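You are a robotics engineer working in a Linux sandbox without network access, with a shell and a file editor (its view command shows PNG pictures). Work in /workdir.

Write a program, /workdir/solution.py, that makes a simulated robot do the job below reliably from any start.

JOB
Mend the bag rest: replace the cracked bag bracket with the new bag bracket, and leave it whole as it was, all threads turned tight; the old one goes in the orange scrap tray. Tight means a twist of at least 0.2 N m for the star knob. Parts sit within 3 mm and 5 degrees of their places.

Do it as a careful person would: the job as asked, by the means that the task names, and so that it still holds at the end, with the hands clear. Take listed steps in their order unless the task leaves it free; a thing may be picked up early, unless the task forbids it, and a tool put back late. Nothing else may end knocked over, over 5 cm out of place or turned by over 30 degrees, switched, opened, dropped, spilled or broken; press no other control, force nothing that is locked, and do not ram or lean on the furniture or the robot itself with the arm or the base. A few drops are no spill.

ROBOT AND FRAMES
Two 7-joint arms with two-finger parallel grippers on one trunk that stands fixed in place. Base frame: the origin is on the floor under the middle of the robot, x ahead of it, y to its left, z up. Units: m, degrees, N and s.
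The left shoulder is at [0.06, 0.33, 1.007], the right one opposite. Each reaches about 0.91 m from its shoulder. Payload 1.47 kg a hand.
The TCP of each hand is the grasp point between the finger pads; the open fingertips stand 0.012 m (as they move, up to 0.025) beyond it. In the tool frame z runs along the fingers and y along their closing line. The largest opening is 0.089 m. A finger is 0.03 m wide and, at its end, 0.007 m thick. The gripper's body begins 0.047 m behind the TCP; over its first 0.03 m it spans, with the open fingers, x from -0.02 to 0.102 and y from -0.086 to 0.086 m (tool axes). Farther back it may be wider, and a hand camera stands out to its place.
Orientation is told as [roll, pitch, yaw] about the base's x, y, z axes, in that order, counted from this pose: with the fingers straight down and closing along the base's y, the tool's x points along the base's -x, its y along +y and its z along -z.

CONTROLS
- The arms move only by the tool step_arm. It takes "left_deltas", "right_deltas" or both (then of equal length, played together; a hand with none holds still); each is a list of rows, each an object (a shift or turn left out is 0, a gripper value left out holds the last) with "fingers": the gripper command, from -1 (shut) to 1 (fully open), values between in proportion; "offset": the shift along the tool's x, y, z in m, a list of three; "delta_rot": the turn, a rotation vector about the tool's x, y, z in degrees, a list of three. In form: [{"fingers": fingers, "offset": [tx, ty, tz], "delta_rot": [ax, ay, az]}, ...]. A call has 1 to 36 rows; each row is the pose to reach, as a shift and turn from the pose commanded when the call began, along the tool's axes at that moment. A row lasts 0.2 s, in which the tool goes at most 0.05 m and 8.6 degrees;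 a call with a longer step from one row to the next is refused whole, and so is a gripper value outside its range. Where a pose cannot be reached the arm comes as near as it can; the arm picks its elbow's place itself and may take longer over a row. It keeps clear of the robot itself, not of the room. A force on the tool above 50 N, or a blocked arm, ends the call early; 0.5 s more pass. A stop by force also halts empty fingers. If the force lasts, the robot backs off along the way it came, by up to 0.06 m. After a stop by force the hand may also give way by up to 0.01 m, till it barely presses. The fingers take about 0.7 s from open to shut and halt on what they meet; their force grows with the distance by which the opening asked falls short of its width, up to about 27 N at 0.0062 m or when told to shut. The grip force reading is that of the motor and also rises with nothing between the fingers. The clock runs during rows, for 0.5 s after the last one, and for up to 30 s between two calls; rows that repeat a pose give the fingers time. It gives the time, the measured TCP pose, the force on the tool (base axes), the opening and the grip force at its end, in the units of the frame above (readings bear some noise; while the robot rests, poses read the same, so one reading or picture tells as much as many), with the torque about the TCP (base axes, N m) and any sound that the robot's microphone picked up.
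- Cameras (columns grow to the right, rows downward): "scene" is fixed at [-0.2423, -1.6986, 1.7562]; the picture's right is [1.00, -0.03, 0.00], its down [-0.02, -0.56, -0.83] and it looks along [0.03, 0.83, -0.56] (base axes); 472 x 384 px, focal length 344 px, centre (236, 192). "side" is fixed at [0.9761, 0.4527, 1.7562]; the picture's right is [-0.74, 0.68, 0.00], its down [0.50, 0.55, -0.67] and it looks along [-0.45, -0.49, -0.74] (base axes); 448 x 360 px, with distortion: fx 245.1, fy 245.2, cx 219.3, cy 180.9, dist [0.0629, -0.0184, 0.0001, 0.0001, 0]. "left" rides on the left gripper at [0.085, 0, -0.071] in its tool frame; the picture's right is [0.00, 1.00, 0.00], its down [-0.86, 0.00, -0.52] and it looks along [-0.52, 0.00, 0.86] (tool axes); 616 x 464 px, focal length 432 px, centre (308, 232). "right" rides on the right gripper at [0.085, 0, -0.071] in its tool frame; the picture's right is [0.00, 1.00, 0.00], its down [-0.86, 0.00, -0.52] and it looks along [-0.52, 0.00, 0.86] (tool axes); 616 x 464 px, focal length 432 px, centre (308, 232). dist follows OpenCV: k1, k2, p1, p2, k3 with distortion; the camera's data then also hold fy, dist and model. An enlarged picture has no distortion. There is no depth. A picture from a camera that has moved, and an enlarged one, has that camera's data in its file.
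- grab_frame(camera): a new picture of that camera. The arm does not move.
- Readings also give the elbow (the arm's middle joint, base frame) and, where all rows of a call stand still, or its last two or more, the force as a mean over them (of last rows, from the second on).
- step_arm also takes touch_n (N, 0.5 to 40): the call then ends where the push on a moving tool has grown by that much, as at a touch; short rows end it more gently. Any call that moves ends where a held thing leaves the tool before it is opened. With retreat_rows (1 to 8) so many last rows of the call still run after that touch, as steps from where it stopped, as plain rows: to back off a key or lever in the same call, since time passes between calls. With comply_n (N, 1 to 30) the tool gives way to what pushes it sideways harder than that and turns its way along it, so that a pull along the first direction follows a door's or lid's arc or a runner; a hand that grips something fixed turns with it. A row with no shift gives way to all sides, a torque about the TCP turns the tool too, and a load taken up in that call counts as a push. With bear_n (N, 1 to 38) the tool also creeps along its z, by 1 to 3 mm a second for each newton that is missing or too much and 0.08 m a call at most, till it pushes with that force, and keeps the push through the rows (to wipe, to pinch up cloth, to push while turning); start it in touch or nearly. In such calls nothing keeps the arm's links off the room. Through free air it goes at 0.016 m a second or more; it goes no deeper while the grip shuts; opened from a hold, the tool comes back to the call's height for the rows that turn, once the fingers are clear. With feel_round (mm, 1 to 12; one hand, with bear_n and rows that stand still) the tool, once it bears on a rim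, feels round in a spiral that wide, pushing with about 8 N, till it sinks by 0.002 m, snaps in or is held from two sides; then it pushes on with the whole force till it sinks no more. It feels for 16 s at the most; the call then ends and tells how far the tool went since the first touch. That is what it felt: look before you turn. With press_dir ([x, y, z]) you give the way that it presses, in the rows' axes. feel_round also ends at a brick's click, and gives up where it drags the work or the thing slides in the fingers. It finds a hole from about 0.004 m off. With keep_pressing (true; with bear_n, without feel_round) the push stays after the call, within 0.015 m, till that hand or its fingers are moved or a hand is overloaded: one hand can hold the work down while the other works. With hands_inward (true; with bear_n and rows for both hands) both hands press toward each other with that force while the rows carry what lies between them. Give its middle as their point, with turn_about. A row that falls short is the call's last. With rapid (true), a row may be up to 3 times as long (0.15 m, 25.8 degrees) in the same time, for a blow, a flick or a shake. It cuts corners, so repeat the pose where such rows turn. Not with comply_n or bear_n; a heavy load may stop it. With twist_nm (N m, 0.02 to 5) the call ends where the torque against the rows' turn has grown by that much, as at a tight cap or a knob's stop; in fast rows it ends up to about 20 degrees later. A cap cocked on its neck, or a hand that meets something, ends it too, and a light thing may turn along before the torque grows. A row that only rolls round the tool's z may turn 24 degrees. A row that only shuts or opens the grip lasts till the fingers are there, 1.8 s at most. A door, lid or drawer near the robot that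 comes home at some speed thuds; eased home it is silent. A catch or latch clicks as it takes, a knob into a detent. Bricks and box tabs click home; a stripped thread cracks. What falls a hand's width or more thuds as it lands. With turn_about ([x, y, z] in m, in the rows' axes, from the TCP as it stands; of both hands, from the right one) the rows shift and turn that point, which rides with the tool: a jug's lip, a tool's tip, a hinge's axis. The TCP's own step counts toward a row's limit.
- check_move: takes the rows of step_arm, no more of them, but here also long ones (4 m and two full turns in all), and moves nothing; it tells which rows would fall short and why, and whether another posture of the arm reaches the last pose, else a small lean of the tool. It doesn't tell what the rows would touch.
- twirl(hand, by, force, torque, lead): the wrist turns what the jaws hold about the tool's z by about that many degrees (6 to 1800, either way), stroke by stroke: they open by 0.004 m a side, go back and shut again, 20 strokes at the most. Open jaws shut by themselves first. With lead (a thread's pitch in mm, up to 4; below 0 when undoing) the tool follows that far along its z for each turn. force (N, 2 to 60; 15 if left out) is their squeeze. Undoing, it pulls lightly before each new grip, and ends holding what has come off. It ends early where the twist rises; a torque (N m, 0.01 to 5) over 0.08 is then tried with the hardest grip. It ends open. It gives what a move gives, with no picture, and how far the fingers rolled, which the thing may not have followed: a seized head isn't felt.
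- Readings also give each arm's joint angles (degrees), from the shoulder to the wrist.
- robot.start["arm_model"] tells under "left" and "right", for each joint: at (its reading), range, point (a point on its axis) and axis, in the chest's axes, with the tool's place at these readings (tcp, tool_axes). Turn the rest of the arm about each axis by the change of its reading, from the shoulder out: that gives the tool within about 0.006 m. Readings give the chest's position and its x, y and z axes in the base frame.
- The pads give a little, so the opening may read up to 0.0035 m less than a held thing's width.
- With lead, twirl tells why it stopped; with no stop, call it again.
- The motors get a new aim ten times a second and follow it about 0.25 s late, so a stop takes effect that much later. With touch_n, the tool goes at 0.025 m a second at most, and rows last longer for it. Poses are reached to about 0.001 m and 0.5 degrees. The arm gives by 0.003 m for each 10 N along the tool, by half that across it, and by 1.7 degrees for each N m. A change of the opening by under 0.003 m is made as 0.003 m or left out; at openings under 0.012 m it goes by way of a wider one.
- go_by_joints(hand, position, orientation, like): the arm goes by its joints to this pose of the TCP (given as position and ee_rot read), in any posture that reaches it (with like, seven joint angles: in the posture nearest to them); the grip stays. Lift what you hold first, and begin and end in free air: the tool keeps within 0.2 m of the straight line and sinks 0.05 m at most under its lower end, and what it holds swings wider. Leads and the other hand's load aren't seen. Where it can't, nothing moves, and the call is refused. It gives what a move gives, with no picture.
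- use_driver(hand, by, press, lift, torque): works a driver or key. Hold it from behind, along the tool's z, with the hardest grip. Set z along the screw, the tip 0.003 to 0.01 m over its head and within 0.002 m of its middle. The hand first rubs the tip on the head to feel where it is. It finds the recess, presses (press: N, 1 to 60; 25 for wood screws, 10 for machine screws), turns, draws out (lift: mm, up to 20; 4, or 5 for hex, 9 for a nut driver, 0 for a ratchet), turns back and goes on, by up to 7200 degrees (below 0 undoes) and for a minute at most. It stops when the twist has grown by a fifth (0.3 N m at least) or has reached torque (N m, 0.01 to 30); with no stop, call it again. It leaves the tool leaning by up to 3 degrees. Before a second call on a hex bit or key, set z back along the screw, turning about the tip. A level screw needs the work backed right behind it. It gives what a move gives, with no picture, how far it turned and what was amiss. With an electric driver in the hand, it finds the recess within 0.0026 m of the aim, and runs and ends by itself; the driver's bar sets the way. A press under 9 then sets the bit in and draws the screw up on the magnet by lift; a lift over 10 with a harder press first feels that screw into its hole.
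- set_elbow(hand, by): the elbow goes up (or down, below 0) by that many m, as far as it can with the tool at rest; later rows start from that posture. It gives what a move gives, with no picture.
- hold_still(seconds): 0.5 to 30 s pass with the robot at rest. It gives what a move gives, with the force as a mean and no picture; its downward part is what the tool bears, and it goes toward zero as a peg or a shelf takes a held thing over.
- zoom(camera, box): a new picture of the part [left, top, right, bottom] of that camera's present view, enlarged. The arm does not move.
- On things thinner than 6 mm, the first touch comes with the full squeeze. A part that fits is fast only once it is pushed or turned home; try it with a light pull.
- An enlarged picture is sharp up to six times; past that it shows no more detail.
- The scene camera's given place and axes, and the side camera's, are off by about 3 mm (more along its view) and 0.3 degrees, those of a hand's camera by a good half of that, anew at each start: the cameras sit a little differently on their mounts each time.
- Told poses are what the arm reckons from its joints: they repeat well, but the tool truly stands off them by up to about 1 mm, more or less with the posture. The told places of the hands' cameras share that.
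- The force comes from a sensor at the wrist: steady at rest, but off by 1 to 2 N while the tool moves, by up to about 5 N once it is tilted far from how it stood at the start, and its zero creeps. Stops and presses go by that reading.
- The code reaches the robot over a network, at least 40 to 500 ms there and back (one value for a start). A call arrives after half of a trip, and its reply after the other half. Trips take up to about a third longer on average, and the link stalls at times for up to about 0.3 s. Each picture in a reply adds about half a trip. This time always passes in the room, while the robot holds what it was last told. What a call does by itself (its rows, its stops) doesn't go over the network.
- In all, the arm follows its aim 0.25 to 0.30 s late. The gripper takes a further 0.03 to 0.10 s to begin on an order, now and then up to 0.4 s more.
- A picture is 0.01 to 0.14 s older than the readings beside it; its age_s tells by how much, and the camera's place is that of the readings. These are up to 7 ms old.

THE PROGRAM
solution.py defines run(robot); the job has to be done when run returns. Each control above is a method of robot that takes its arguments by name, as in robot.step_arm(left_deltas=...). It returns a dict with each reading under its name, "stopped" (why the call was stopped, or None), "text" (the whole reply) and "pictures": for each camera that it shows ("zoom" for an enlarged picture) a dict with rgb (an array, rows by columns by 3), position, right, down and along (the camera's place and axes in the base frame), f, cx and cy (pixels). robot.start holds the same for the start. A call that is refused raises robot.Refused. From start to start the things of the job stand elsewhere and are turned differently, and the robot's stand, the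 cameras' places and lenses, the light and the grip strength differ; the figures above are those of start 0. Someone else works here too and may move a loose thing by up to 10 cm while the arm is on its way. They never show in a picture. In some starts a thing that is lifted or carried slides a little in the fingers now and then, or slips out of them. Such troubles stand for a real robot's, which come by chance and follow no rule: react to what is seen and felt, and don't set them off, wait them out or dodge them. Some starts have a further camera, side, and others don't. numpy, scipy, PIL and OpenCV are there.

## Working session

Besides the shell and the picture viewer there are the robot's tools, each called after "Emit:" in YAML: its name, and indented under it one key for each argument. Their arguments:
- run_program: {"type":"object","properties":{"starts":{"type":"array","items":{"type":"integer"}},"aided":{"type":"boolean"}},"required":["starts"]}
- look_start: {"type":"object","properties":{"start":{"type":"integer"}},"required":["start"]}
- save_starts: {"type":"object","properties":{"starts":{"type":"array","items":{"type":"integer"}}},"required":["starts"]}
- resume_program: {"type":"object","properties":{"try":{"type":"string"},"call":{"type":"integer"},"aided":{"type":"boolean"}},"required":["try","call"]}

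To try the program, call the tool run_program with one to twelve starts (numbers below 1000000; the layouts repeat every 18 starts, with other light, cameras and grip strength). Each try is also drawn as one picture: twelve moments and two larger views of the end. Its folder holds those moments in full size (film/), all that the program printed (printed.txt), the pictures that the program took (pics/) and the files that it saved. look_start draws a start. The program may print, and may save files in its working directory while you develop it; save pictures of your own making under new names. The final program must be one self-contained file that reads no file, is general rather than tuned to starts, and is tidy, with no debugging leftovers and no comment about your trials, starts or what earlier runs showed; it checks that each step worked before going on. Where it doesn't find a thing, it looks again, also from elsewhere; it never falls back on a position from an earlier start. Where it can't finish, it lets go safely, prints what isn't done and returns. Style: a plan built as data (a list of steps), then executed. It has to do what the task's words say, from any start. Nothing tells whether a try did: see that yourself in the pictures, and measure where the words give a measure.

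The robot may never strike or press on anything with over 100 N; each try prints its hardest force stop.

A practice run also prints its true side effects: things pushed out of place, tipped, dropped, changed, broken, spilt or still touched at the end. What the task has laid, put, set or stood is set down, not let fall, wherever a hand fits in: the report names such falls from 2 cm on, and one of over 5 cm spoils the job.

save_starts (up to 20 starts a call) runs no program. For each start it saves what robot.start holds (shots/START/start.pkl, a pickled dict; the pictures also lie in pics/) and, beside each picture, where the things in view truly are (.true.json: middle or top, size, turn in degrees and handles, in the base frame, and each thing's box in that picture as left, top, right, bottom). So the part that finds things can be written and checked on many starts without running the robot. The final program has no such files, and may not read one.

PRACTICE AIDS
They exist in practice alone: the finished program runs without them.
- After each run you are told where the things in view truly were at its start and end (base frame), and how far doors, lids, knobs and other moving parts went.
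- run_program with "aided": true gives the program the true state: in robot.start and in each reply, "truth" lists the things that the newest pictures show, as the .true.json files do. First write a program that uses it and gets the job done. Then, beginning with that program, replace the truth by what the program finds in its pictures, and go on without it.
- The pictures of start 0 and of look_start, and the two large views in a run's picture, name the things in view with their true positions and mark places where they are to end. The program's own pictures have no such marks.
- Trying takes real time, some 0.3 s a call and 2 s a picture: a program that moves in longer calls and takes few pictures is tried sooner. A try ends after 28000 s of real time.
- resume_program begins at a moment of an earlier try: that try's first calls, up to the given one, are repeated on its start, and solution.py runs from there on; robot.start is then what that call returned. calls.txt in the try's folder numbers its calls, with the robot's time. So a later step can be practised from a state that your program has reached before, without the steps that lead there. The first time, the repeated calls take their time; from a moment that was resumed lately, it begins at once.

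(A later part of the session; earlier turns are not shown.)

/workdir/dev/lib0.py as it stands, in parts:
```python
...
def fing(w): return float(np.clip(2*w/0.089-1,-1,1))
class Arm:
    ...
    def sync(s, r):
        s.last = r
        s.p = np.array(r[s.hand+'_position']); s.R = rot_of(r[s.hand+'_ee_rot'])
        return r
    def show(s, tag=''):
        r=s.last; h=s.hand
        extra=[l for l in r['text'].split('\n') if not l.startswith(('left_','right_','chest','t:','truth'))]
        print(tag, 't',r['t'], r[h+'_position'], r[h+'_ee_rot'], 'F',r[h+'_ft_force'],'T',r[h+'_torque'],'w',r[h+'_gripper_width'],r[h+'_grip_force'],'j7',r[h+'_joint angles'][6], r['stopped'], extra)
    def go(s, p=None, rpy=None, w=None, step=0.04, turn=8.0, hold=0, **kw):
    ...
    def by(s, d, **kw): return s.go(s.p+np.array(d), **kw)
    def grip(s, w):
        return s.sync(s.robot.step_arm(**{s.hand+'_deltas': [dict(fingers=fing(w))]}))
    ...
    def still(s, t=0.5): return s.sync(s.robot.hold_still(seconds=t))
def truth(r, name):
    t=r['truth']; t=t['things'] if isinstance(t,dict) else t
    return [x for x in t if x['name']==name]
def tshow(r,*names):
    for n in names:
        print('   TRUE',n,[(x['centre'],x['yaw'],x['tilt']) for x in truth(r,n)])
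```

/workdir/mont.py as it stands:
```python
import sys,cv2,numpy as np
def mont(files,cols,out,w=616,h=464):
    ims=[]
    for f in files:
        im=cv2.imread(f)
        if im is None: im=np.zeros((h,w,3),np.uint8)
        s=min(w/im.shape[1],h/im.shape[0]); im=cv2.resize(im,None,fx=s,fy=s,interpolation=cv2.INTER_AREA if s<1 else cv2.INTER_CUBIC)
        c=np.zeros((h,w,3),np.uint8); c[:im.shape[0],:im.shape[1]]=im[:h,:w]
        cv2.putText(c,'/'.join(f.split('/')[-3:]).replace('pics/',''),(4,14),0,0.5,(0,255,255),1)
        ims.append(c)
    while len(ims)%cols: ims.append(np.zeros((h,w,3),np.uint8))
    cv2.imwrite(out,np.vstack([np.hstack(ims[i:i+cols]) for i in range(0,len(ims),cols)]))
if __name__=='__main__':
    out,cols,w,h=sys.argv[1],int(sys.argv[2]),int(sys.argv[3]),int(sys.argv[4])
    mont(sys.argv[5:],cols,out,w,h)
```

```bash
cd /workdir && python3 mont.py pics/m.png 3 616 464 runs/004_start2/pics/{011_right,016_right,017_zoom}.png; ls -la --time-style=full-iso runs/004_start2 runs/004_start2/pics runs/003_start2 | cut -c30-; ps aux | head -20
```

```text
096 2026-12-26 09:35:56.844157768 +0000 .
096 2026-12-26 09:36:50.716160041 +0000 ..
628 1970-01-01 00:00:00.000000000 +0000 calls.txt
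096 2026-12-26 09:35:56.836157768 +0000 film
175 1970-01-01 00:00:00.000000000 +0000 film.png
096 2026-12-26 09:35:32.799900588 +0000 pics
869 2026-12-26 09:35:32.808156755 +0000 printed.txt
755 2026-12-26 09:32:51.570121297 +0000 solution.py



096 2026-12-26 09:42:25.508174162 +0000 .
096 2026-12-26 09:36:50.716160041 +0000 ..
236 1970-01-01 00:00:00.000000000 +0000 calls.txt
096 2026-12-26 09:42:25.500174161 +0000 film
313 1970-01-01 00:00:00.000000000 +0000 film.png
096 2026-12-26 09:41:55.912483081 +0000 pics
511 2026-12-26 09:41:54.732172864 +0000 printed.txt
619 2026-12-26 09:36:50.718965590 +0000 solution.py



96 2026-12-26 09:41:55.912483081 +0000 .
96 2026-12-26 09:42:25.508174162 +0000 ..
95 1970-01-01 00:00:00.000000000 +0000 000_left.json
99 1970-01-01 00:00:00.000000000 +0000 000_left.png
96 1970-01-01 00:00:00.000000000 +0000 000_right.json
13 1970-01-01 00:00:00.000000000 +0000 000_right.png
97 1970-01-01 00:00:00.000000000 +0000 000_scene.json
17 1970-01-01 00:00:00.000000000 +0000 000_scene.png
74 1970-01-01 00:00:00.000000000 +0000 000_side.json
91 1970-01-01 00:00:00.000000000 +0000 000_side.png
97 1970-01-01 00:00:00.000000000 +0000 008_right.json
24 1970-01-01 00:00:00.000000000 +0000 008_right.png
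98 1970-01-01 00:00:00.000000000 +0000 011_right.json
18 1970-01-01 00:00:00.000000000 +0000 011_right.png
97 1970-01-01 00:00:00.000000000 +0000 014_right.json
33 1970-01-01 00:00:00.000000000 +0000 014_right.png
98 1970-01-01 00:00:00.000000000 +0000 016_right.json
25 1970-01-01 00:00:00.000000000 +0000 016_right.png
96 1970-01-01 00:00:00.000000000 +0000 017_zoom.json
44 1970-01-01 00:00:00.000000000 +0000 017_zoom.png
USER       PID %CPU %MEM    VSZ   RSS TTY      STAT START   TIME COMMAND
root         1  0.2  0.3  64648 12584 ?        S<Ll 09:21   0:03 /process_api --firecracker-init --addr 0.0.0.0:2024 --max-ws-buffer-size 32768 --block-local-connections --log-vsock-port 5002 --control-vsock-port 5001 --listen-vsock-port 2024 --tcp-readiness-only --auth-required
root         2  0.0  0.0      0     0 ?        S    09:21   0:00 [kthreadd]
root         3  0.0  0.0      0     0 ?        S    09:21   0:00 [pool_workqueue_release]
root         4  0.0  0.0      0     0 ?        I<   09:21   0:00 [kworker/R-rcu_gp]
root         5  0.0  0.0      0     0 ?        I<   09:21   0:00 [kworker/R-sync_wq]
root         6  0.0  0.0      0     0 ?        I<   09:21   0:00 [kworker/R-kvfree_rcu_reclaim]
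root         7  0.0  0.0      0     0 ?        I<   09:21   0:00 [kworker/R-slub_flushwq]
root         8  0.0  0.0      0     0 ?        I<   09:21   0:00 [kworker/R-netns]
root        10  0.0  0.0      0     0 ?        I<   09:21   0:00 [kworker/0:0H-kblockd]
root        13  0.0  0.0      0     0 ?        I<   09:21   0:00 [kworker/R-mm_percpu_wq]
root        14  0.0  0.0      0     0 ?        S    09:21   0:00 [ksoftirqd/0]
root        15  0.0  0.0      0     0 ?        I    09:21   0:00 [rcu_preempt]
root        16  0.0  0.0      0     0 ?        S    09:21   0:00 [rcu_exp_par_gp_kthread_worker/0]
root        17  0.0  0.0      0     0 ?        S    09:21   0:00 [rcu_exp_gp_kthread_worker]
root        18  0.0  0.0      0     0 ?        S    09:21   0:00 [migration/0]
root        19  0.0  0.0      0     0 ?        I<   09:21   0:00 [kworker/R-vmap_drain]
root        20  0.0  0.0      0     0 ?        I<   09:21   0:00 [kworker/R-vmap_drain_helpers]
root        21  0.0  0.0      0     0 ?        S    09:21   0:00 [cpuhp/0]
root        22  0.0  0.0      0     0 ?        S    09:21   0:00 [cpuhp/1]
```

View /workdir/pics/m.png

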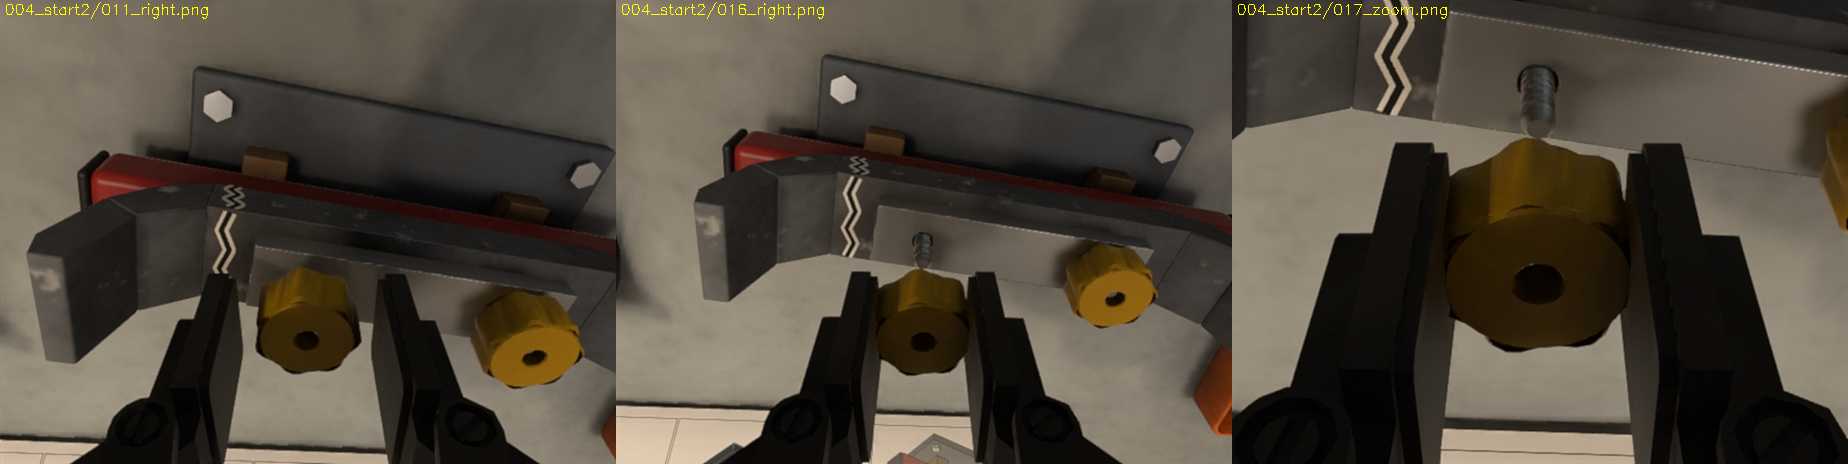

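```bash
cd /workdir && cat dev/lib0.py > solution.py; cat >> solution.py <<'E'
import pickle
def run(robot):
    R = Arm(robot,'right'); L = Arm(robot,'left')
    log=[]
    def snap(tag,hand,box=None):
        r=robot.grab_frame(camera=hand) if box is None else robot.zoom(camera=hand,box=box)
        log.append((tag,hand,r)); return r
    ym=(R.p[1]+L.p[1])/2
    kn=np.array([k['centre'] for k in truth(robot.start,'star knob')]); c=kn.mean(0)
    L.go([0.54,ym+0.16,1.06],[0,0,0]); R.go([0.54,ym-0.16,1.06],[0,0,0])
    snap('survey','left'); snap('survey','right')
    A,B,sg=(R,L,-1) if c[1]<0 else (L,R,1)
    B.go([0.40,-sg*0.33,1.05])
    for yaw in (0,90,180,270):
        A.go([c[0]-0.03,c[1],0.885],[0,0,sg*yaw],turn=8)
        snap(f'cal{yaw}',A.hand)
    pickle.dump(log,open('log.pkl','wb'))
E
```

```text
(no output)
```

Emit:
run_program:
  starts: [15,17,1,14]
  aided: true

```text
start 15: the program ran to its end; ended at 19 s after 13 calls; force stops 0; side effects: none; picture: runs/005_start15/film.png
truly, at the start (base frame, m): new bag bracket middle [0.794, -0.039, 0.765], turned -101.0 degrees; clamp plate middle [0.68, 0.025, 0.802], turned -90.0 degrees; star knob middle [0.68, 0.059, 0.815], turned -90.0 degrees; star knob middle [0.68, -0.009, 0.815], turned -90.0 degrees; cracked bag bracket middle [0.68, 0.025, 0.807], turned -90.0 degrees; scrap top [0.68, 0.228, 0.744], turned -6.0 degrees; orange scrap tray middle [0.68, 0.228, 0.755], turned -6.0 degrees; green grinding wheel middle [0.65, 0.385, 0.78], turned -90.0 degrees; round wooden prop middle [0.65, 0.385, 0.755], turned -90.0 degrees; reducing bush middle [0.57, 0.475, 0.749], turned -90.0 degrees; green plug middle [0.547, -0.354, 0.746], turned 0.0 degrees
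truly, at the end (base frame, m): new bag bracket middle [0.794, -0.039, 0.765], turned -101.0 degrees; clamp plate middle [0.68, 0.025, 0.802], turned -90.0 degrees; star knob middle [0.68, 0.059, 0.815], turned -90.0 degrees; star knob middle [0.68, -0.009, 0.815], turned -90.0 degrees; cracked bag bracket middle [0.68, 0.025, 0.807], turned -90.0 degrees; scrap top [0.68, 0.228, 0.744], turned -6.0 degrees; orange scrap tray middle [0.68, 0.228, 0.755], turned -6.0 degrees; bag rest leaflet middle [0.985, 0.079, 0.873], turned -79.0 degrees; green plug middle [0.547, -0.354, 0.746], turned 0.0 degrees; yellow plug middle [0.597, -0.36, 0.746], turned 180.0 degrees; green grinding wheel middle [0.65, 0.385, 0.78], turned -90.0 degrees; blue plug middle [0.679, -0.334, 0.746], turned 0.0 degrees; red plug middle [0.635, -0.339, 0.746], turned 0.0 degrees

start 17: the program ran to its end; ended at 22 s after 13 calls; force stops 0; side effects: none; picture: runs/005_start17/film.png
truly, at the start (base frame, m): new bag bracket middle [0.795, -0.087, 0.765], turned 92.0 degrees; clamp plate middle [0.68, -0.025, 0.802], turned -90.0 degrees; star knob middle [0.68, 0.009, 0.815], turned -90.0 degrees; star knob middle [0.68, -0.059, 0.815], turned -90.0 degrees; cracked bag bracket middle [0.68, -0.025, 0.807], turned -90.0 degrees; scrap top [0.684, 0.187, 0.744], turned 4.0 degrees; green plug middle [0.547, -0.404, 0.746], turned 0.0 degrees; yellow plug middle [0.597, -0.41, 0.746], turned 180.0 degrees; red plug middle [0.635, -0.389, 0.746], turned 0.0 degrees
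truly, at the end (base frame, m): new bag bracket middle [0.795, -0.087, 0.765], turned 92.0 degrees; clamp plate middle [0.68, -0.025, 0.802], turned -90.0 degrees; star knob middle [0.68, 0.009, 0.815], turned -90.0 degrees; star knob middle [0.68, -0.059, 0.815], turned -90.0 degrees; cracked bag bracket middle [0.68, -0.025, 0.807], turned -90.0 degrees; scrap top [0.684, 0.187, 0.744], turned 4.0 degrees; orange scrap tray middle [0.684, 0.187, 0.755], turned 4.0 degrees; bag rest leaflet middle [0.975, -0.069, 0.873], turned -77.0 degrees; reducing bush middle [0.57, 0.425, 0.749], turned -90.0 degrees; green grinding wheel middle [0.65, 0.335, 0.78], turned -90.0 degrees; round wooden prop middle [0.65, 0.335, 0.755], turned -90.0 degrees; paper blotter middle [0.585, 0.51, 0.758], turned -90.0 degrees; brass hand nut middle [0.645, 0.438, 0.748], turned -90.0 degrees; blotter rest middle [0.585, 0.555, 0.751], turned -90.0 degrees; paper blotter middle [0.585, 0.6, 0.758], turned -90.0 degrees

start 1: the program ran to its end; ended at 22 s after 13 calls; force stops 0; side effects: none; picture: runs/005_start1/film.png
truly, at the start (base frame, m): new bag bracket middle [0.705, -0.345, 0.765], turned 168.0 degrees; clamp plate middle [0.73, -0.125, 0.802], turned -90.0 degrees; star knob middle [0.73, -0.091, 0.815], turned -90.0 degrees; star knob middle [0.73, -0.159, 0.815], turned -90.0 degrees; cracked bag bracket middle [0.73, -0.125, 0.807], turned -90.0 degrees; scrap top [0.71, 0.066, 0.744], turned -8.0 degrees; green plug middle [0.597, -0.504, 0.746], turned 0.0 degrees; yellow plug middle [0.646, -0.511, 0.746], turned 180.0 degrees; red plug middle [0.685, -0.489, 0.746], turned 0.0 degrees; blue plug middle [0.729, -0.484, 0.746],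 turned 0.0 degrees
truly, at the end (base frame, m): new bag bracket middle [0.705, -0.345, 0.765], turned 168.0 degrees; clamp plate middle [0.73, -0.125, 0.802], turned -90.0 degrees; star knob middle [0.73, -0.091, 0.815], turned -90.0 degrees; star knob middle [0.73, -0.159, 0.815], turned -90.0 degrees; cracked bag bracket middle [0.73, -0.125, 0.807], turned -90.0 degrees; scrap top [0.71, 0.066, 0.744], turned -8.0 degrees; orange scrap tray middle [0.71, 0.066, 0.755], turned -8.0 degrees; bag rest leaflet middle [1.027, -0.231, 0.873], turned -82.0 degrees; green grinding wheel middle [0.7, 0.235, 0.78], turned -90.0 degrees; reducing bush middle [0.62, 0.325, 0.749], turned -90.0 degrees; round wooden prop middle [0.7, 0.235, 0.755], turned -90.0 degrees; blotter rest middle [0.635, 0.455, 0.751], turned -90.0 degrees; brass hand nut middle [0.695, 0.338, 0.748], turned -90.0 degrees

start 14: the program ran to its end; ended at 22 s after 13 calls; force stops 0; side effects: none; picture: runs/005_start14/film.png
truly, at the start (base frame, m): new bag bracket middle [0.602, -0.263, 0.765], turned -82.0 degrees; clamp plate middle [0.68, -0.125, 0.802], turned -90.0 degrees; star knob middle [0.68, -0.091, 0.815], turned -90.0 degrees; star knob middle [0.68, -0.159, 0.815], turned -90.0 degrees; cracked bag bracket middle [0.68, -0.125, 0.807], turned -90.0 degrees; scrap top [0.742, 0.063, 0.744], turned -7.0 degrees; green plug middle [0.547, -0.504, 0.746], turned 0.0 degrees; yellow plug middle [0.596, -0.51, 0.746], turned 180.0 degrees; red plug middle [0.635, -0.489, 0.746], turned 0.0 degrees; blue plug middle [0.679, -0.484, 0.746], turned 0.0 degrees; green grinding wheel middle [0.65, 0.235, 0.78], turned -90.0 degrees; round wooden prop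 middle [0.65, 0.235, 0.755], turned -90.0 degrees
truly, at the end (base frame, m): new bag bracket middle [0.602, -0.263, 0.765], turned -82.0 degrees; clamp plate middle [0.68, -0.125, 0.802], turned -90.0 degrees; star knob middle [0.68, -0.091, 0.815], turned -90.0 degrees; star knob middle [0.68, -0.159, 0.815], turned -90.0 degrees; cracked bag bracket middle [0.68, -0.125, 0.807], turned -90.0 degrees; scrap top [0.742, 0.063, 0.744], turned -7.0 degrees; orange scrap tray middle [0.742, 0.063, 0.755], turned -7.0 degrees; reducing bush middle [0.57, 0.325, 0.749], turned -90.0 degrees; paper blotter middle [0.585, 0.41, 0.758], turned -90.0 degrees; bag rest leaflet middle [1.006, -0.093, 0.873], turned -96.0 degrees; green grinding wheel middle [0.65, 0.235, 0.78], turned -90.0 degrees; blotter rest middle [0.585, 0.455, 0.751], turned -90.0 degrees; round wooden prop middle [0.65, 0.235, 0.755], turned -90.0 degrees; brass hand nut middle [0.645, 0.338, 0.748], turned -90.0 degrees
```

```bash
cd /workdir; ls -la --time-style=full-iso runs/00[5-8]*/{solution.py,printed.txt,log.pkl} | cut -c30-
```

```text
961 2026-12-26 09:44:26.932179283 +0000 runs/005_start1/log.pkl
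  0 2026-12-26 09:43:57.616990831 +0000 runs/005_start1/printed.txt
754 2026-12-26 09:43:57.100496281 +0000 runs/005_start1/solution.py
541 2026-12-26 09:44:23.992179159 +0000 runs/005_start14/log.pkl
  0 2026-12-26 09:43:55.656828749 +0000 runs/005_start14/printed.txt
754 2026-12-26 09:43:55.168077339 +0000 runs/005_start14/solution.py
885 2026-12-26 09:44:22.832179110 +0000 runs/005_start15/log.pkl
  0 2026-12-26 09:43:56.208177987 +0000 runs/005_start15/printed.txt
754 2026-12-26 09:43:55.693778465 +0000 runs/005_start15/solution.py
998 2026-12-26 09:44:24.192179168 +0000 runs/005_start17/log.pkl
  0 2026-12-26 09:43:56.064127110 +0000 runs/005_start17/printed.txt
754 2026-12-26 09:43:55.574265080 +0000 runs/005_start17/solution.py
```

```bash
cd /workdir && ls runs/005_start15/pics | tr '\n' ' '; python3 mont.py pics/m.png 4 500 377 $(for s in 15 17 1 14; do ls runs/005_start$s/pics/*.png | grep -v 000_ | head -4; done)
```

```text
000_left.json 000_left.png 000_right.json 000_right.png 000_scene.json 000_scene.png 000_side.json 000_side.png 003_left.json 003_left.png 004_right.json 004_right.png 008_left.json 008_left.png 011_left.json 011_left.png 013_left.json 013_left.png 016_left.json 016_left.png 
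```

View /workdir/pics/m.png

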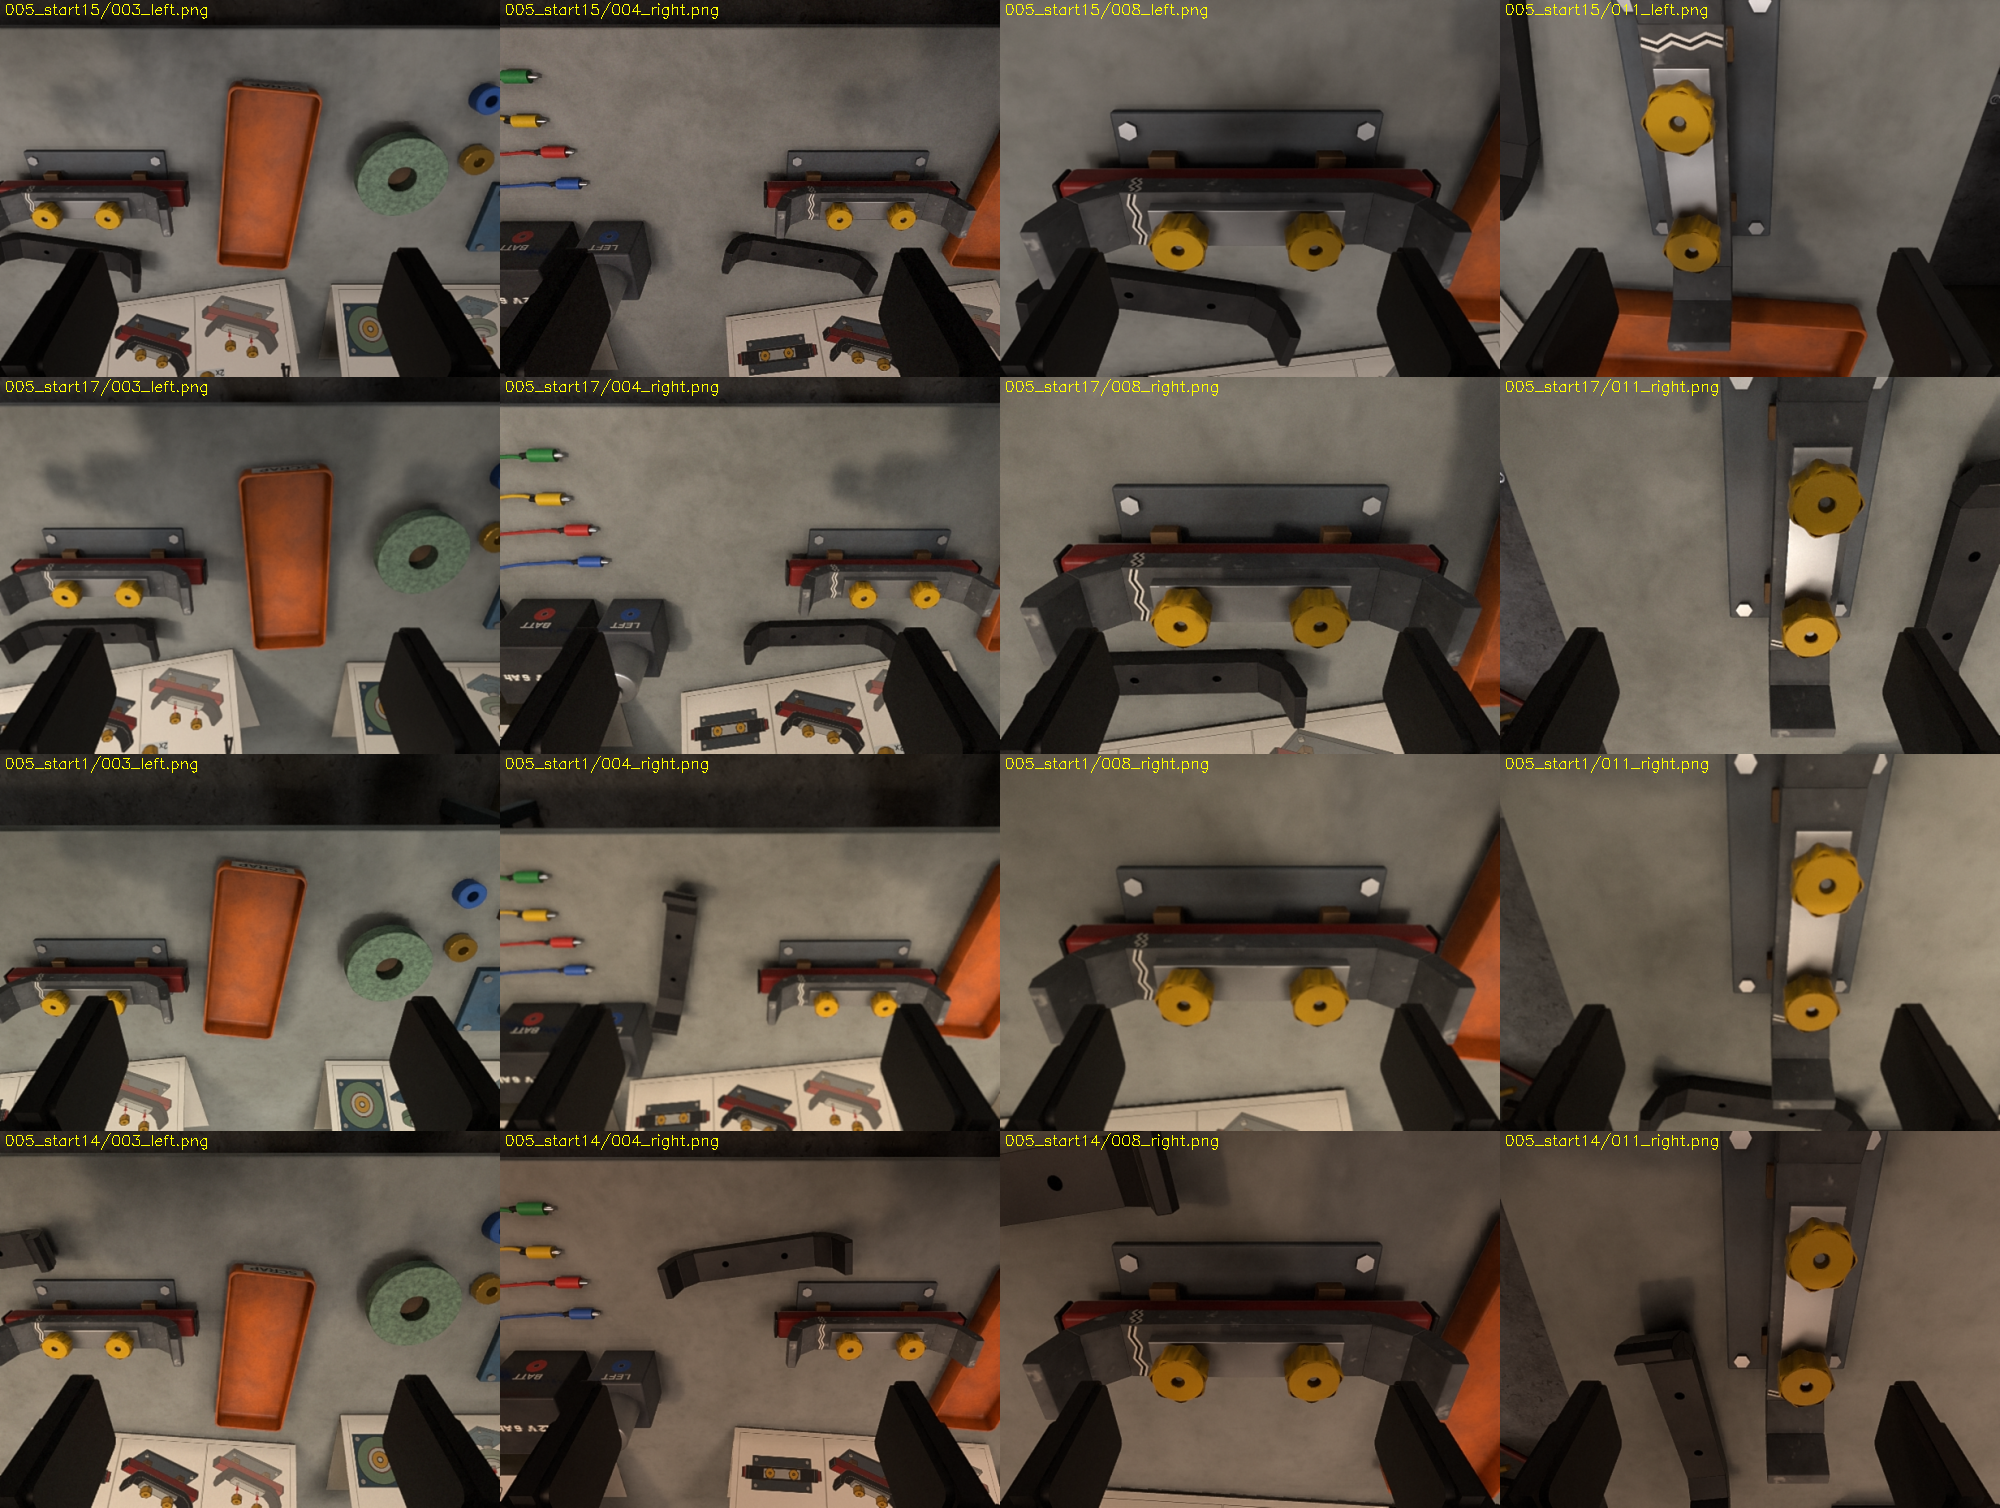

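```bash
cd /workdir && cat >> dev/lib0.py <<'E'
import pickle
LOG=[]
def snap(robot,tag,hand,box=None):
    r=robot.grab_frame(camera=hand) if box is None else robot.zoom(camera=hand,box=box)
    LOG.append((tag,hand,r)); pickle.dump(LOG,open('log.pkl','wb')); return r
def roll(A,deg,dz=0.0,pre=None,post=None,step=24,**kw):
    n=int(np.ceil(abs(deg)/step))
    rows=[dict(offset=[0,0,dz*k/n],delta_rot=[0,0,deg*k/n]) for k in range(1,n+1)]
    if pre is not None: rows=[dict(fingers=fing(pre))]+rows
    if post is not None: rows=rows+[dict(rows[-1],fingers=fing(post))]
    return A.sync(A.robot.step_arm(**{A.hand+'_deltas':rows},**kw))
E
sed -i "s/l.startswith(('left_','right_','chest','t:','truth'))/l.startswith(('left_','right_','chest','t:','truth','stopped','right joints','left joints'))/; s/r\['stopped'\], extra/(r['stopped'] or '')[:90], extra/" dev/lib0.py
cat dev/lib0.py > solution.py; cat >> solution.py <<'E'
def run(robot):
    R = Arm(robot,'right'); L = Arm(robot,'left')
    L.go([0.40,0.33,1.05])
    kn=sorted([k['centre'] for k in truth(robot.start,'star knob')],key=lambda c:c[1])
    for k,park in zip(kn,([0.56,-0.25],[0.62,-0.25])):
        R.go([0.60,k[1],0.88],[0,0,-10],w=0.040)
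        R.go([k[0],k[1],0.865],[0,0,-10])
        R.go([k[0],k[1],0.837],[0,0,-10],step=0.01); R.show()
        R.go([k[0],k[1],0.837],[0,0,-10]); R.show()
        z=0.837
        for i in range(10):
            try:
                roll(R,312,pre=0.036)
                R.show('back')
                roll(R,-312,dz=-0.0009,pre=0.0)
            except robot.Refused as e:
                print('refused',e); roll(R,-312,pre=0.0)
            R.show('turned')
            p=R.p.copy()
            if i>=4:
                R.by([0,0,0.004],step=0.002,touch_n=4); R.show('pull')
                r=snap(robot,'unscrew','right'); tshow(r,'star knob')
                if not R.last['stopped']: break
                R.go(p)
        R.go([k[0],k[1],0.865],step=0.01); R.show('lifted')
        r=snap(robot,'knob held','right'); tshow(r,'star knob')
        snap(robot,'knob held z','right',[205,200,411,400])
        R.go(park+[0.865],[0,0,-10]); R.go(park+[0.778]); R.by([0,0,-0.02],step=0.003,touch_n=3); R.show('set down')
        R.grip(0.04); R.by([0,0,0.05]); r=snap(robot,'knob parked','right'); tshow(r,'star knob')
        R.by([0,0,0.06])
E
```

```text
(no output)
```

Emit:
run_program:
  starts: [6]
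  aided: true

```text
start 6: the program ran to its end; ended at 160 s after 73 calls; force stops 0; side effects: none; picture: runs/006_start6/film.png
truly, at the start (base frame, m): new bag bracket middle [0.572, -0.061, 0.765], turned -110.0 degrees; clamp plate middle [0.68, -0.025, 0.802], turned -90.0 degrees; star knob middle [0.68, 0.009, 0.815], turned -90.0 degrees; star knob middle [0.68, -0.059, 0.815], turned -90.0 degrees; cracked bag bracket middle [0.68, -0.025, 0.807], turned -90.0 degrees; scrap top [0.666, 0.2, 0.744], turned 2.0 degrees; green grinding wheel middle [0.65, 0.335, 0.78], turned -90.0 degrees; orange scrap tray middle [0.666, 0.2, 0.755], turned 2.0 degrees; round wooden prop middle [0.65, 0.335, 0.755], turned -90.0 degrees; reducing bush middle [0.57, 0.425, 0.749], turned -90.0 degrees; brass hand nut middle [0.645, 0.438, 0.748], turned -90.0 degrees
truly, at the end (base frame, m): new bag bracket middle [0.572, -0.061, 0.765], turned -110.0 degrees; clamp plate middle [0.68, -0.025, 0.802], turned -90.0 degrees; star knob middle [0.619, -0.252, 0.749], turned -73.0 degrees; star knob middle [0.561, -0.25, 0.749], turned -72.0 degrees; cracked bag bracket middle [0.68, -0.025, 0.807], turned -90.0 degrees; scrap top [0.666, 0.2, 0.744], turned 2.0 degrees; red plug middle [0.635, -0.389, 0.746], turned 0.0 degrees; blue plug middle [0.679, -0.384, 0.746], turned 0.0 degrees; yellow plug middle [0.597, -0.41, 0.746], turned 180.0 degrees; reducing bush middle [0.57, 0.425, 0.749], turned -90.0 degrees; green grinding wheel middle [0.65, 0.335, 0.78], turned -90.0 degrees; round wooden prop middle [0.65, 0.335, 0.755], turned -90.0 degrees; paper blotter middle [0.585, 0.51, 0.758], turned -90.0 degrees; brass hand nut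 middle [0.645, 0.438, 0.748], turned -90.0 degrees; blotter rest middle [0.585, 0.555, 0.751], turned -90.0 degrees; orange scrap tray middle [0.666, 0.2, 0.755], turned 2.0 degrees
[0.2, 0.0, -0.1] T [0.01, 0.03, 0.0] w 0.0356 0.1 j7 156.1  []
turned t 109.7 [0.68, 0.0089, 0.8397] [0.0, -0.1, -9.7] F [1.7, -2.6, 0.2] T [0.02, 0.07, -0.03] w 0.0252 27.7 j7 -145.6  []
back t 113.5 [0.68, 0.0096, 0.84] [0.2, 0.0, 38.1] F [0.0, -0.1, 0.0] T [0.0, 0.0, 0.0] w 0.0364 0.1 j7 156.1  []
turned t 117.5 [0.6807, 0.0088, 0.8403] [0.1, 0.1, -9.7] F [1.7, -1.4, 0.3] T [-0.02, -0.03, -0.02] w 0.0256 27.9 j7 -146.6  []
back t 121.3 [0.6796, 0.0099, 0.8406] [0.0, -0.1, 38.0] F [0.1, 0.0, 0.2] T [0.01, 0.02, 0.0] w 0.0356 0.1 j7 156.1  []
turned t 125.1 [0.6801, 0.0089, 0.841] [0.1, -0.2, -9.4] F [2.3, -2.5, 0.1] T [0.07, 0.01, -0.02] w 0.0256 28.2 j7 -146.3  []
pull t 126.6 [0.6801, 0.0089, 0.841] [0.1, -0.2, -9.4] F [0.6, -2.4, 0.0] T [0.08, -0.03, 0.02] w 0.0256 28.0 j7 -146.3 stopped in row 3 (right hand): the force on the tool changed by as much as was asked; the  []
   TRUE star knob [([0.68, 0.009, 0.819], 24.0, 0), ([0.561, -0.25, 0.749], -72.0, 0)]
back t 131.7 [0.6802, 0.0091, 0.841] [0.2, 0.2, 38.0] F [0.1, -0.2, 0.0] T [0.02, 0.01, -0.01] w 0.0356 0.0 j7 156.7  []
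turned t 135.4 [0.6804, 0.0089, 0.8421] [0.1, -0.1, -9.9] F [1.9, -2.0, 0.1] T [0.0, -0.02, 0.02] w 0.0248 28.4 j7 -145.3  []
pull t 137.0 [0.6804, 0.0089, 0.8421] [0.1, -0.1, -9.8] F [0.4, -1.4, 0.0] T [0.02, -0.02, 0.03] w 0.0248 27.7 j7 -145.5 stopped in row 3 (right hand): the force on the tool changed by as much as was asked; the  []
   TRUE star knob [([0.68, 0.009, 0.82], -24.0, 0), ([0.561, -0.25, 0.749], -72.0, 0)]
back t 142.1 [0.6803, 0.0094, 0.8424] [0.2, 0.0, 37.9] F [0.1, -0.3, 0.3] T [0.06, 0.01, 0.0] w 0.036 0.1 j7 156.5  []
turned t 146.1 [0.6806, 0.0089, 0.8434] [0.3, 0.2, -9.4] F [0.9, -1.3, 0.1] T [0.01, 0.02, 0.01] w 0.0256 27.8 j7 -144.9  []
pull t 147.4 [0.68, 0.009, 0.8474] [0.3, 0.2, -9.7] F [0.5, -0.9, -0.4] T [0.02, 0.01, 0.0] w 0.0256 27.9 j7 -144.7  []
   TRUE star knob [([0.68, 0.009, 0.825], -72.0, 0), ([0.561, -0.25, 0.749], -72.0, 0)]
lifted t 148.9 [0.6797, 0.0094, 0.865] [0.3, 0.3, -9.7] F [-0.1, -0.1, -0.2] T [0.01, 0.0, 0.0] w 0.0256 27.9 j7 -144.4  []
   TRUE star knob [([0.679, 0.009, 0.842], -72.0, 0), ([0.561, -0.25, 0.749], -72.0, 0)]
set down t 156.1 [0.6197, -0.2518, 0.7711] [-0.1, -0.1, -10.1] F [0.1, 0.1, 0.7] T [0.02, 0.04, 0.0] w 0.0256 27.8 j7 -169.7 stopped in row 4 (right hand): the force on the tool changed by as much as was asked; the  []
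   TRUE star knob [([0.619, -0.252, 0.749], -73.0, 0), ([0.561, -0.25, 0.749], -72.0, 0)]
```

```bash
cd /workdir; head -32 $(ls -d runs/* | tail -1)/printed.txt | cut -c1-260;  tail -2 $(ls -d runs/* | tail -1)/calls.txt
```

```text
 t 9.1 [0.6808, -0.0594, 0.8365] [0.0, 0.0, -9.8] F [-0.1, -0.1, 0.0] T [0.01, -0.01, 0.0] w 0.0396 0.1 j7 -154.7  []
 t 10.1 [0.6801, -0.0585, 0.8368] [0.0, 0.0, -9.8] F [0.0, -0.1, 0.1] T [0.02, -0.01, 0.0] w 0.0396 0.1 j7 -154.7  []
back t 13.7 [0.68, -0.059, 0.8371] [-0.1, -0.1, 37.8] F [0.1, -0.1, 0.0] T [0.0, 0.02, 0.0] w 0.0356 0.0 j7 143.0  []
turned t 17.5 [0.6797, -0.0591, 0.8381] [0.0, -0.3, -9.9] F [-0.3, -0.9, 0.1] T [-0.03, -0.06, 0.03] w 0.0248 28.0 j7 -155.3  []
back t 21.2 [0.6805, -0.0586, 0.8378] [-0.1, 0.0, 37.8] F [0.2, -0.1, -0.1] T [0.01, 0.02, 0.0] w 0.036 0.0 j7 143.3  []
turned t 24.9 [0.6803, -0.0591, 0.8387] [-0.1, -0.6, -9.9] F [1.9, -2.1, 0.1] T [-0.05, 0.02, 0.02] w 0.0256 27.5 j7 -155.4  []
back t 28.7 [0.6801, -0.0592, 0.8382] [-0.3, 0.1, 37.5] F [0.0, -0.5, -0.3] T [0.05, 0.0, 0.0] w 0.0356 0.1 j7 143.4  []
turned t 32.5 [0.68, -0.0591, 0.8396] [0.0, -0.4, -10.2] F [1.7, -1.8, 0.0] T [0.05, 0.02, -0.02] w 0.0252 27.9 j7 -155.4  []
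back t 36.5 [0.6801, -0.0586, 0.8398] [-0.2, -0.1, 37.9] F [0.1, -0.1, 0.1] T [0.0, 0.01, 0.01] w 0.0364 0.0 j7 143.0  []
turned t 40.2 [0.68, -0.059, 0.8405] [0.0, -0.7, -10.0] F [1.7, -2.1, 0.0] T [0.01, -0.03, 0.0] w 0.0256 27.6 j7 -155.7  []
back t 43.9 [0.6799, -0.0588, 0.8404] [-0.4, 0.1, 37.7] F [0.1, -0.3, -0.1] T [0.04, 0.03, 0.0] w 0.0356 0.1 j7 143.1  []
turned t 47.9 [0.6799, -0.0593, 0.8412] [0.0, -0.6, -9.7] F [2.9, -1.7, 0.0] T [-0.04, 0.04, -0.03] w 0.0256 28.7 j7 -155.9  []
pull t 49.4 [0.6799, -0.0593, 0.8412] [0.0, -0.6, -9.5] F [1.2, -1.3, 0.1] T [0.02, 0.03, 0.03] w 0.0256 28.1 j7 -156.0 stopped in row 3 (right hand): the force on the tool changed by as much as was asked; the  []
   TRUE star knob [([0.68, 0.009, 0.815], -90.0, 0), ([0.68, -0.059, 0.819], 25.0, 0)]
back t 54.6 [0.6797, -0.0589, 0.8411] [-0.3, 0.0, 37.9] F [0.2, -0.1, 0.2] T [0.01, 0.04, 0.0] w 0.0356 0.0 j7 143.3  []
turned t 58.3 [0.68, -0.0591, 0.8423] [0.0, -0.4, -9.6] F [2.2, -1.8, 0.4] T [0.01, 0.03, -0.03] w 0.0248 27.5 j7 -155.9  []
pull t 59.8 [0.6799, -0.0591, 0.8423] [0.1, -0.5, -9.8] F [0.7, -1.5, 0.1] T [0.03, 0.0, 0.03] w 0.0248 27.7 j7 -155.7 stopped in row 3 (right hand): the force on the tool changed by as much as was asked; the  []
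   TRUE star knob [([0.68, 0.009, 0.815], -90.0, 0), ([0.68, -0.059, 0.82], -24.0, 0)]
back t 64.9 [0.68, -0.0592, 0.8423] [-0.4, 0.0, 37.9] F [0.2, -0.3, 0.0] T [0.03, 0.03, 0.0] w 0.036 0.0 j7 143.0  []
turned t 68.7 [0.6797, -0.0588, 0.8438] [0.0, -0.5, -10.0] F [0.4, -0.4, 0.5] T [0.01, 0.06, 0.0] w 0.0256 28.3 j7 -155.4  []
pull t 70.0 [0.6796, -0.0589, 0.8468] [0.1, -0.5, -10.3] F [0.3, 0.0, -0.3] T [-0.01, 0.04, 0.0] w 0.0256 28.1 j7 -155.1  []
   TRUE star knob [([0.68, 0.009, 0.815], -90.0, 0), ([0.68, -0.059, 0.824], -73.0, 0)]
lifted t 71.5 [0.6803, -0.0587, 0.8657] [0.1, -0.5, -10.3] F [0.0, 0.0, -0.2] T [-0.02, 0.01, 0.0] w 0.0256 28.2 j7 -154.7  []
   TRUE star knob [([0.68, 0.009, 0.815], -90.0, 0), ([0.68, -0.059, 0.843], -73.0, 0)]
set down t 77.2 [0.5608, -0.2498, 0.7718] [0.0, 0.2, -10.0] F [0.1, -0.2, 0.7] T [0.01, 0.05, 0.0] w 0.0256 28.3 j7 -171.6 stopped in row 4 (right hand): the force on the tool changed by as much as was asked; the  []
   TRUE star knob [([0.68, 0.009, 0.815], -90.0, 0), ([0.561, -0.25, 0.749], -72.0, 0)]
 t 85.9 [0.6807, 0.0092, 0.8379] [0.0, -0.5, -10.1] F [0.1, -0.1, -0.2] T [0.0, 0.02, 0.0] w 0.0396 0.0 j7 -145.3  []
 t 86.8 [0.6797, 0.0097, 0.8373] [0.0, 0.2, -10.1] F [0.1, -0.2, 0.1] T [0.02, 0.02, 0.0] w 0.0396 0.1 j7 -145.3  []
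back t 90.3 [0.68, 0.009, 0.8367] [0.2, 0.0, 37.8] F [0.2, -0.1, -0.2] T [0.01, 0.02, 0.01] w 0.0356 0.1 j7 156.7  []
turned t 94.5 [0.6797, 0.0087, 0.8378] [0.0, -0.1, -9.9] F [-0.5, -1.7, 0.2] T [0.01, 0.0, 0.02] w 0.0248 28.2 j7 -145.2  []
back t 98.5 [0.6801, 0.0099, 0.8375] [0.2, 0.0, 38.1] F [0.1, -0.1, -0.1] T [0.0, 0.03, 0.0] w 0.036 0.1 j7 156.6  []
turned t 102.2 [0.6806, 0.0089, 0.8385] [-0.1, 0.0, -9.6] F [2.0, -1.9, 0.2] T [0.01, 0.03, -0.03] w 0.0256 28.2 j7 -146.5  []
72 158.7 s grab_frame
73 159.9 s step_arm
```

```bash
cd /workdir && cat dev/lib0.py > solution.py; cat >> solution.py <<'E'
def run(robot):
    R = Arm(robot,'right'); L = Arm(robot,'left')
    c=np.array([0.68,-0.025]); X,Y=c
    Z=[154,140,462,440]
    def pics(tag,h='right'):
        r=snap(robot,tag,h); snap(robot,tag+' z',h,[154,200,462,432]); return r
    R.go([X,Y,0.86],[0,0,-90],w=0.034); pics('plate on')
    R.go([X,Y,0.8255],step=0.01); R.grip(0); R.show('plate grip'); pics('plate gripped')
    R.go([X,Y,0.85],step=0.004); R.show('plate up'); r=pics('plate held'); tshow(r,'clamp plate')
    R.still(1.0); print(R.last['right_mean force'])
    R.go([0.68,-0.25,0.86],[0,0,-90]); R.go([0.68,-0.25,0.772]); R.by([0,0,-0.02],step=0.003,touch_n=3); R.show('set down')
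    R.grip(0.04); R.by([0,0,0.05]); r=pics('plate parked'); tshow(r,'clamp plate')
    R.go([0.45,-0.33,1.0],[0,0,-90])
    L.go([0.62,Y+0.03,0.90],[0,0,90],w=0.05); L.go([X,Y,0.855],[0,0,90]); L.show('over'); pics('old on','left')
    L.go([X,Y,0.811],step=0.01); L.show('at'); L.still(1.0); print(L.last['left_mean force']); L.grip(0); L.show('grip')
    L.go([X,Y,0.855],step=0.005); L.show('up'); r=pics('old held','left'); tshow(r,'cracked bag bracket')
    L.still(1.0); print(L.last['left_mean force'])
    L.go([0.666,0.2,0.87],[0,0,2]); L.go([0.666,0.2,0.782]); L.by([0,0,-0.02],step=0.003,touch_n=3); L.show('in tray')
    L.grip(0.046); L.by([0,0,0.09]); r=pics('old in tray','left'); tshow(r,'cracked bag bracket')
    L.go([0.40,0.33,1.05])
    R.go([0.572,-0.061,0.88],[0,0,-110],w=0.06); pics('new on table')
    R.go([0.572,-0.061,0.775]);  R.by([0,0,-0.02],step=0.003,touch_n=3); R.by([0,0,0.002]); R.show('at new')
    R.grip(0); R.by([0,0,0.01]); R.show('new grip'); pics('new held low')
    R.go([0.572,-0.061,0.86]); R.go([X-0.05,Y,0.86],[0,0,-90]); pics('studs beside')
    R.go([X,Y,0.86],[0,0,-90]); r=pics('new held'); tshow(r,'new bag bracket')
E
```

```text
(no output)
```

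Emit:
resume_program:
  try: "006_start6"
  call: 73
  aided: true

```text
start 6: the program ran to its end; ended at 229 s after 55 calls; force stops 0; side effects: bb new is still touched; picture: runs/007_start6/film.png
truly, at the start (base frame, m): new bag bracket middle [0.572, -0.061, 0.765], turned -110.0 degrees; clamp plate middle [0.68, -0.025, 0.802], turned -90.0 degrees; star knob middle [0.68, 0.009, 0.815], turned -90.0 degrees; star knob middle [0.68, -0.059, 0.815], turned -90.0 degrees; cracked bag bracket middle [0.68, -0.025, 0.807], turned -90.0 degrees; scrap top [0.666, 0.2, 0.744], turned 2.0 degrees; green grinding wheel middle [0.65, 0.335, 0.78], turned -90.0 degrees; orange scrap tray middle [0.666, 0.2, 0.755], turned 2.0 degrees; round wooden prop middle [0.65, 0.335, 0.755], turned -90.0 degrees; reducing bush middle [0.57, 0.425, 0.749], turned -90.0 degrees; brass hand nut middle [0.645, 0.438, 0.748], turned -90.0 degrees
truly, at the end (base frame, m): new bag bracket middle [0.68, -0.026, 0.859], turned -90.0 degrees; clamp plate middle [0.68, -0.25, 0.744], turned -90.0 degrees; star knob middle [0.619, -0.252, 0.749], turned -73.0 degrees; cracked bag bracket middle [0.667, 0.199, 0.769], turned -178.0 degrees; scrap top [0.666, 0.2, 0.744], turned 2.0 degrees; orange scrap tray middle [0.666, 0.2, 0.755], turned 2.0 degrees; bag rest leaflet middle [0.966, 0.0, 0.873], turned -107.0 degrees; reducing bush middle [0.57, 0.425, 0.749], turned -90.0 degrees; green grinding wheel middle [0.65, 0.335, 0.78], turned -90.0 degrees; round wooden prop middle [0.65, 0.335, 0.755], turned -90.0 degrees; paper blotter middle [0.585, 0.51, 0.758], turned -90.0 degrees; brass hand nut middle [0.645, 0.438, 0.748], turned -90.0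 degrees; blotter rest middle [0.585, 0.555, 0.751], turned -90.0 degrees; paper blotter middle [0.585, 0.6, 0.758], turned -90.0 degrees
plate grip t 166.2 [0.6795, -0.0245, 0.8262] [0.1, 0.0, -90.1] F [0.0, -0.3, 0.1] T [0.02, 0.03, 0.0] w 0.024 27.9 j7 -71.6  []
plate up t 168.8 [0.6801, -0.0253, 0.8498] [0.1, 0.0, -90.1] F [0.1, -0.1, -0.6] T [0.01, 0.03, -0.01] w 0.024 28.2 j7 -71.2  []
   TRUE clamp plate [([0.68, -0.026, 0.826], -90.0, 0)]
[0.2, -0.09, -0.52]
set down t 176.1 [0.6798, -0.25, 0.7691] [-0.1, 0.0, -90.0] F [0.4, -0.1, 0.0] T [0.06, 0.03, -0.01] w 0.024 28.1 j7 -95.9 stopped in row 3 (right hand): the force on the tool changed by as much as was asked; the  []
   TRUE clamp plate [([0.68, -0.25, 0.744], -90.0, 0)]
over t 186.6 [0.6799, -0.0253, 0.8568] [0.0, 0.0, 89.9] F [0.4, 0.0, 0.6] T [-0.01, 0.06, 0.0] w 0.05 0.0 j7 -62.9  []
at t 189.8 [0.6803, -0.0246, 0.8076] [0.1, -0.1, 89.9] F [0.0, 0.1, -0.4] T [-0.02, 0.0, 0.01] w 0.05 0.1 j7 -63.3  []
[0.02, 0.14, -0.27]
grip t 193.2 [0.68, -0.0248, 0.808] [0.1, 0.0, 89.9] F [0.0, -0.5, 0.0] T [0.01, -0.01, 0.02] w 0.036 27.7 j7 -63.3  []
up t 195.9 [0.68, -0.0252, 0.8549] [0.1, 0.0, 90.0] F [0.1, -0.1, -1.4] T [0.01, 0.01, 0.0] w 0.036 28.2 j7 -62.7  []
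   TRUE cracked bag bracket [([0.68, -0.025, 0.854], -90.0, 0)]
[0.03, -0.09, -1.45]
in tray t 204.7 [0.666, 0.2, 0.7698] [0.2, -0.1, 2.3] F [0.2, 0.3, 0.8] T [0.02, 0.06, 0.01] w 0.036 28.2 j7 -165.6 stopped in row 6 (left hand): the force on the tool changed by as much as was asked; the c []
   TRUE cracked bag bracket [([0.667, 0.199, 0.769], -178.0, 0)]
at new t 220.2 [0.5729, -0.0599, 0.7635] [-0.1, 0.0, -110.2] F [0.0, 0.0, 0.2] T [0.0, 0.01, 0.0] w 0.06 0.1 j7 -52.1  []
new grip t 222.4 [0.572, -0.0601, 0.7724] [-0.3, -0.4, -110.2] F [-0.1, 0.1, -1.4] T [-0.02, -0.01, -0.01] w 0.036 27.7 j7 -51.5  []
   TRUE new bag bracket [([0.68, -0.026, 0.859], -90.0, 0)]
```

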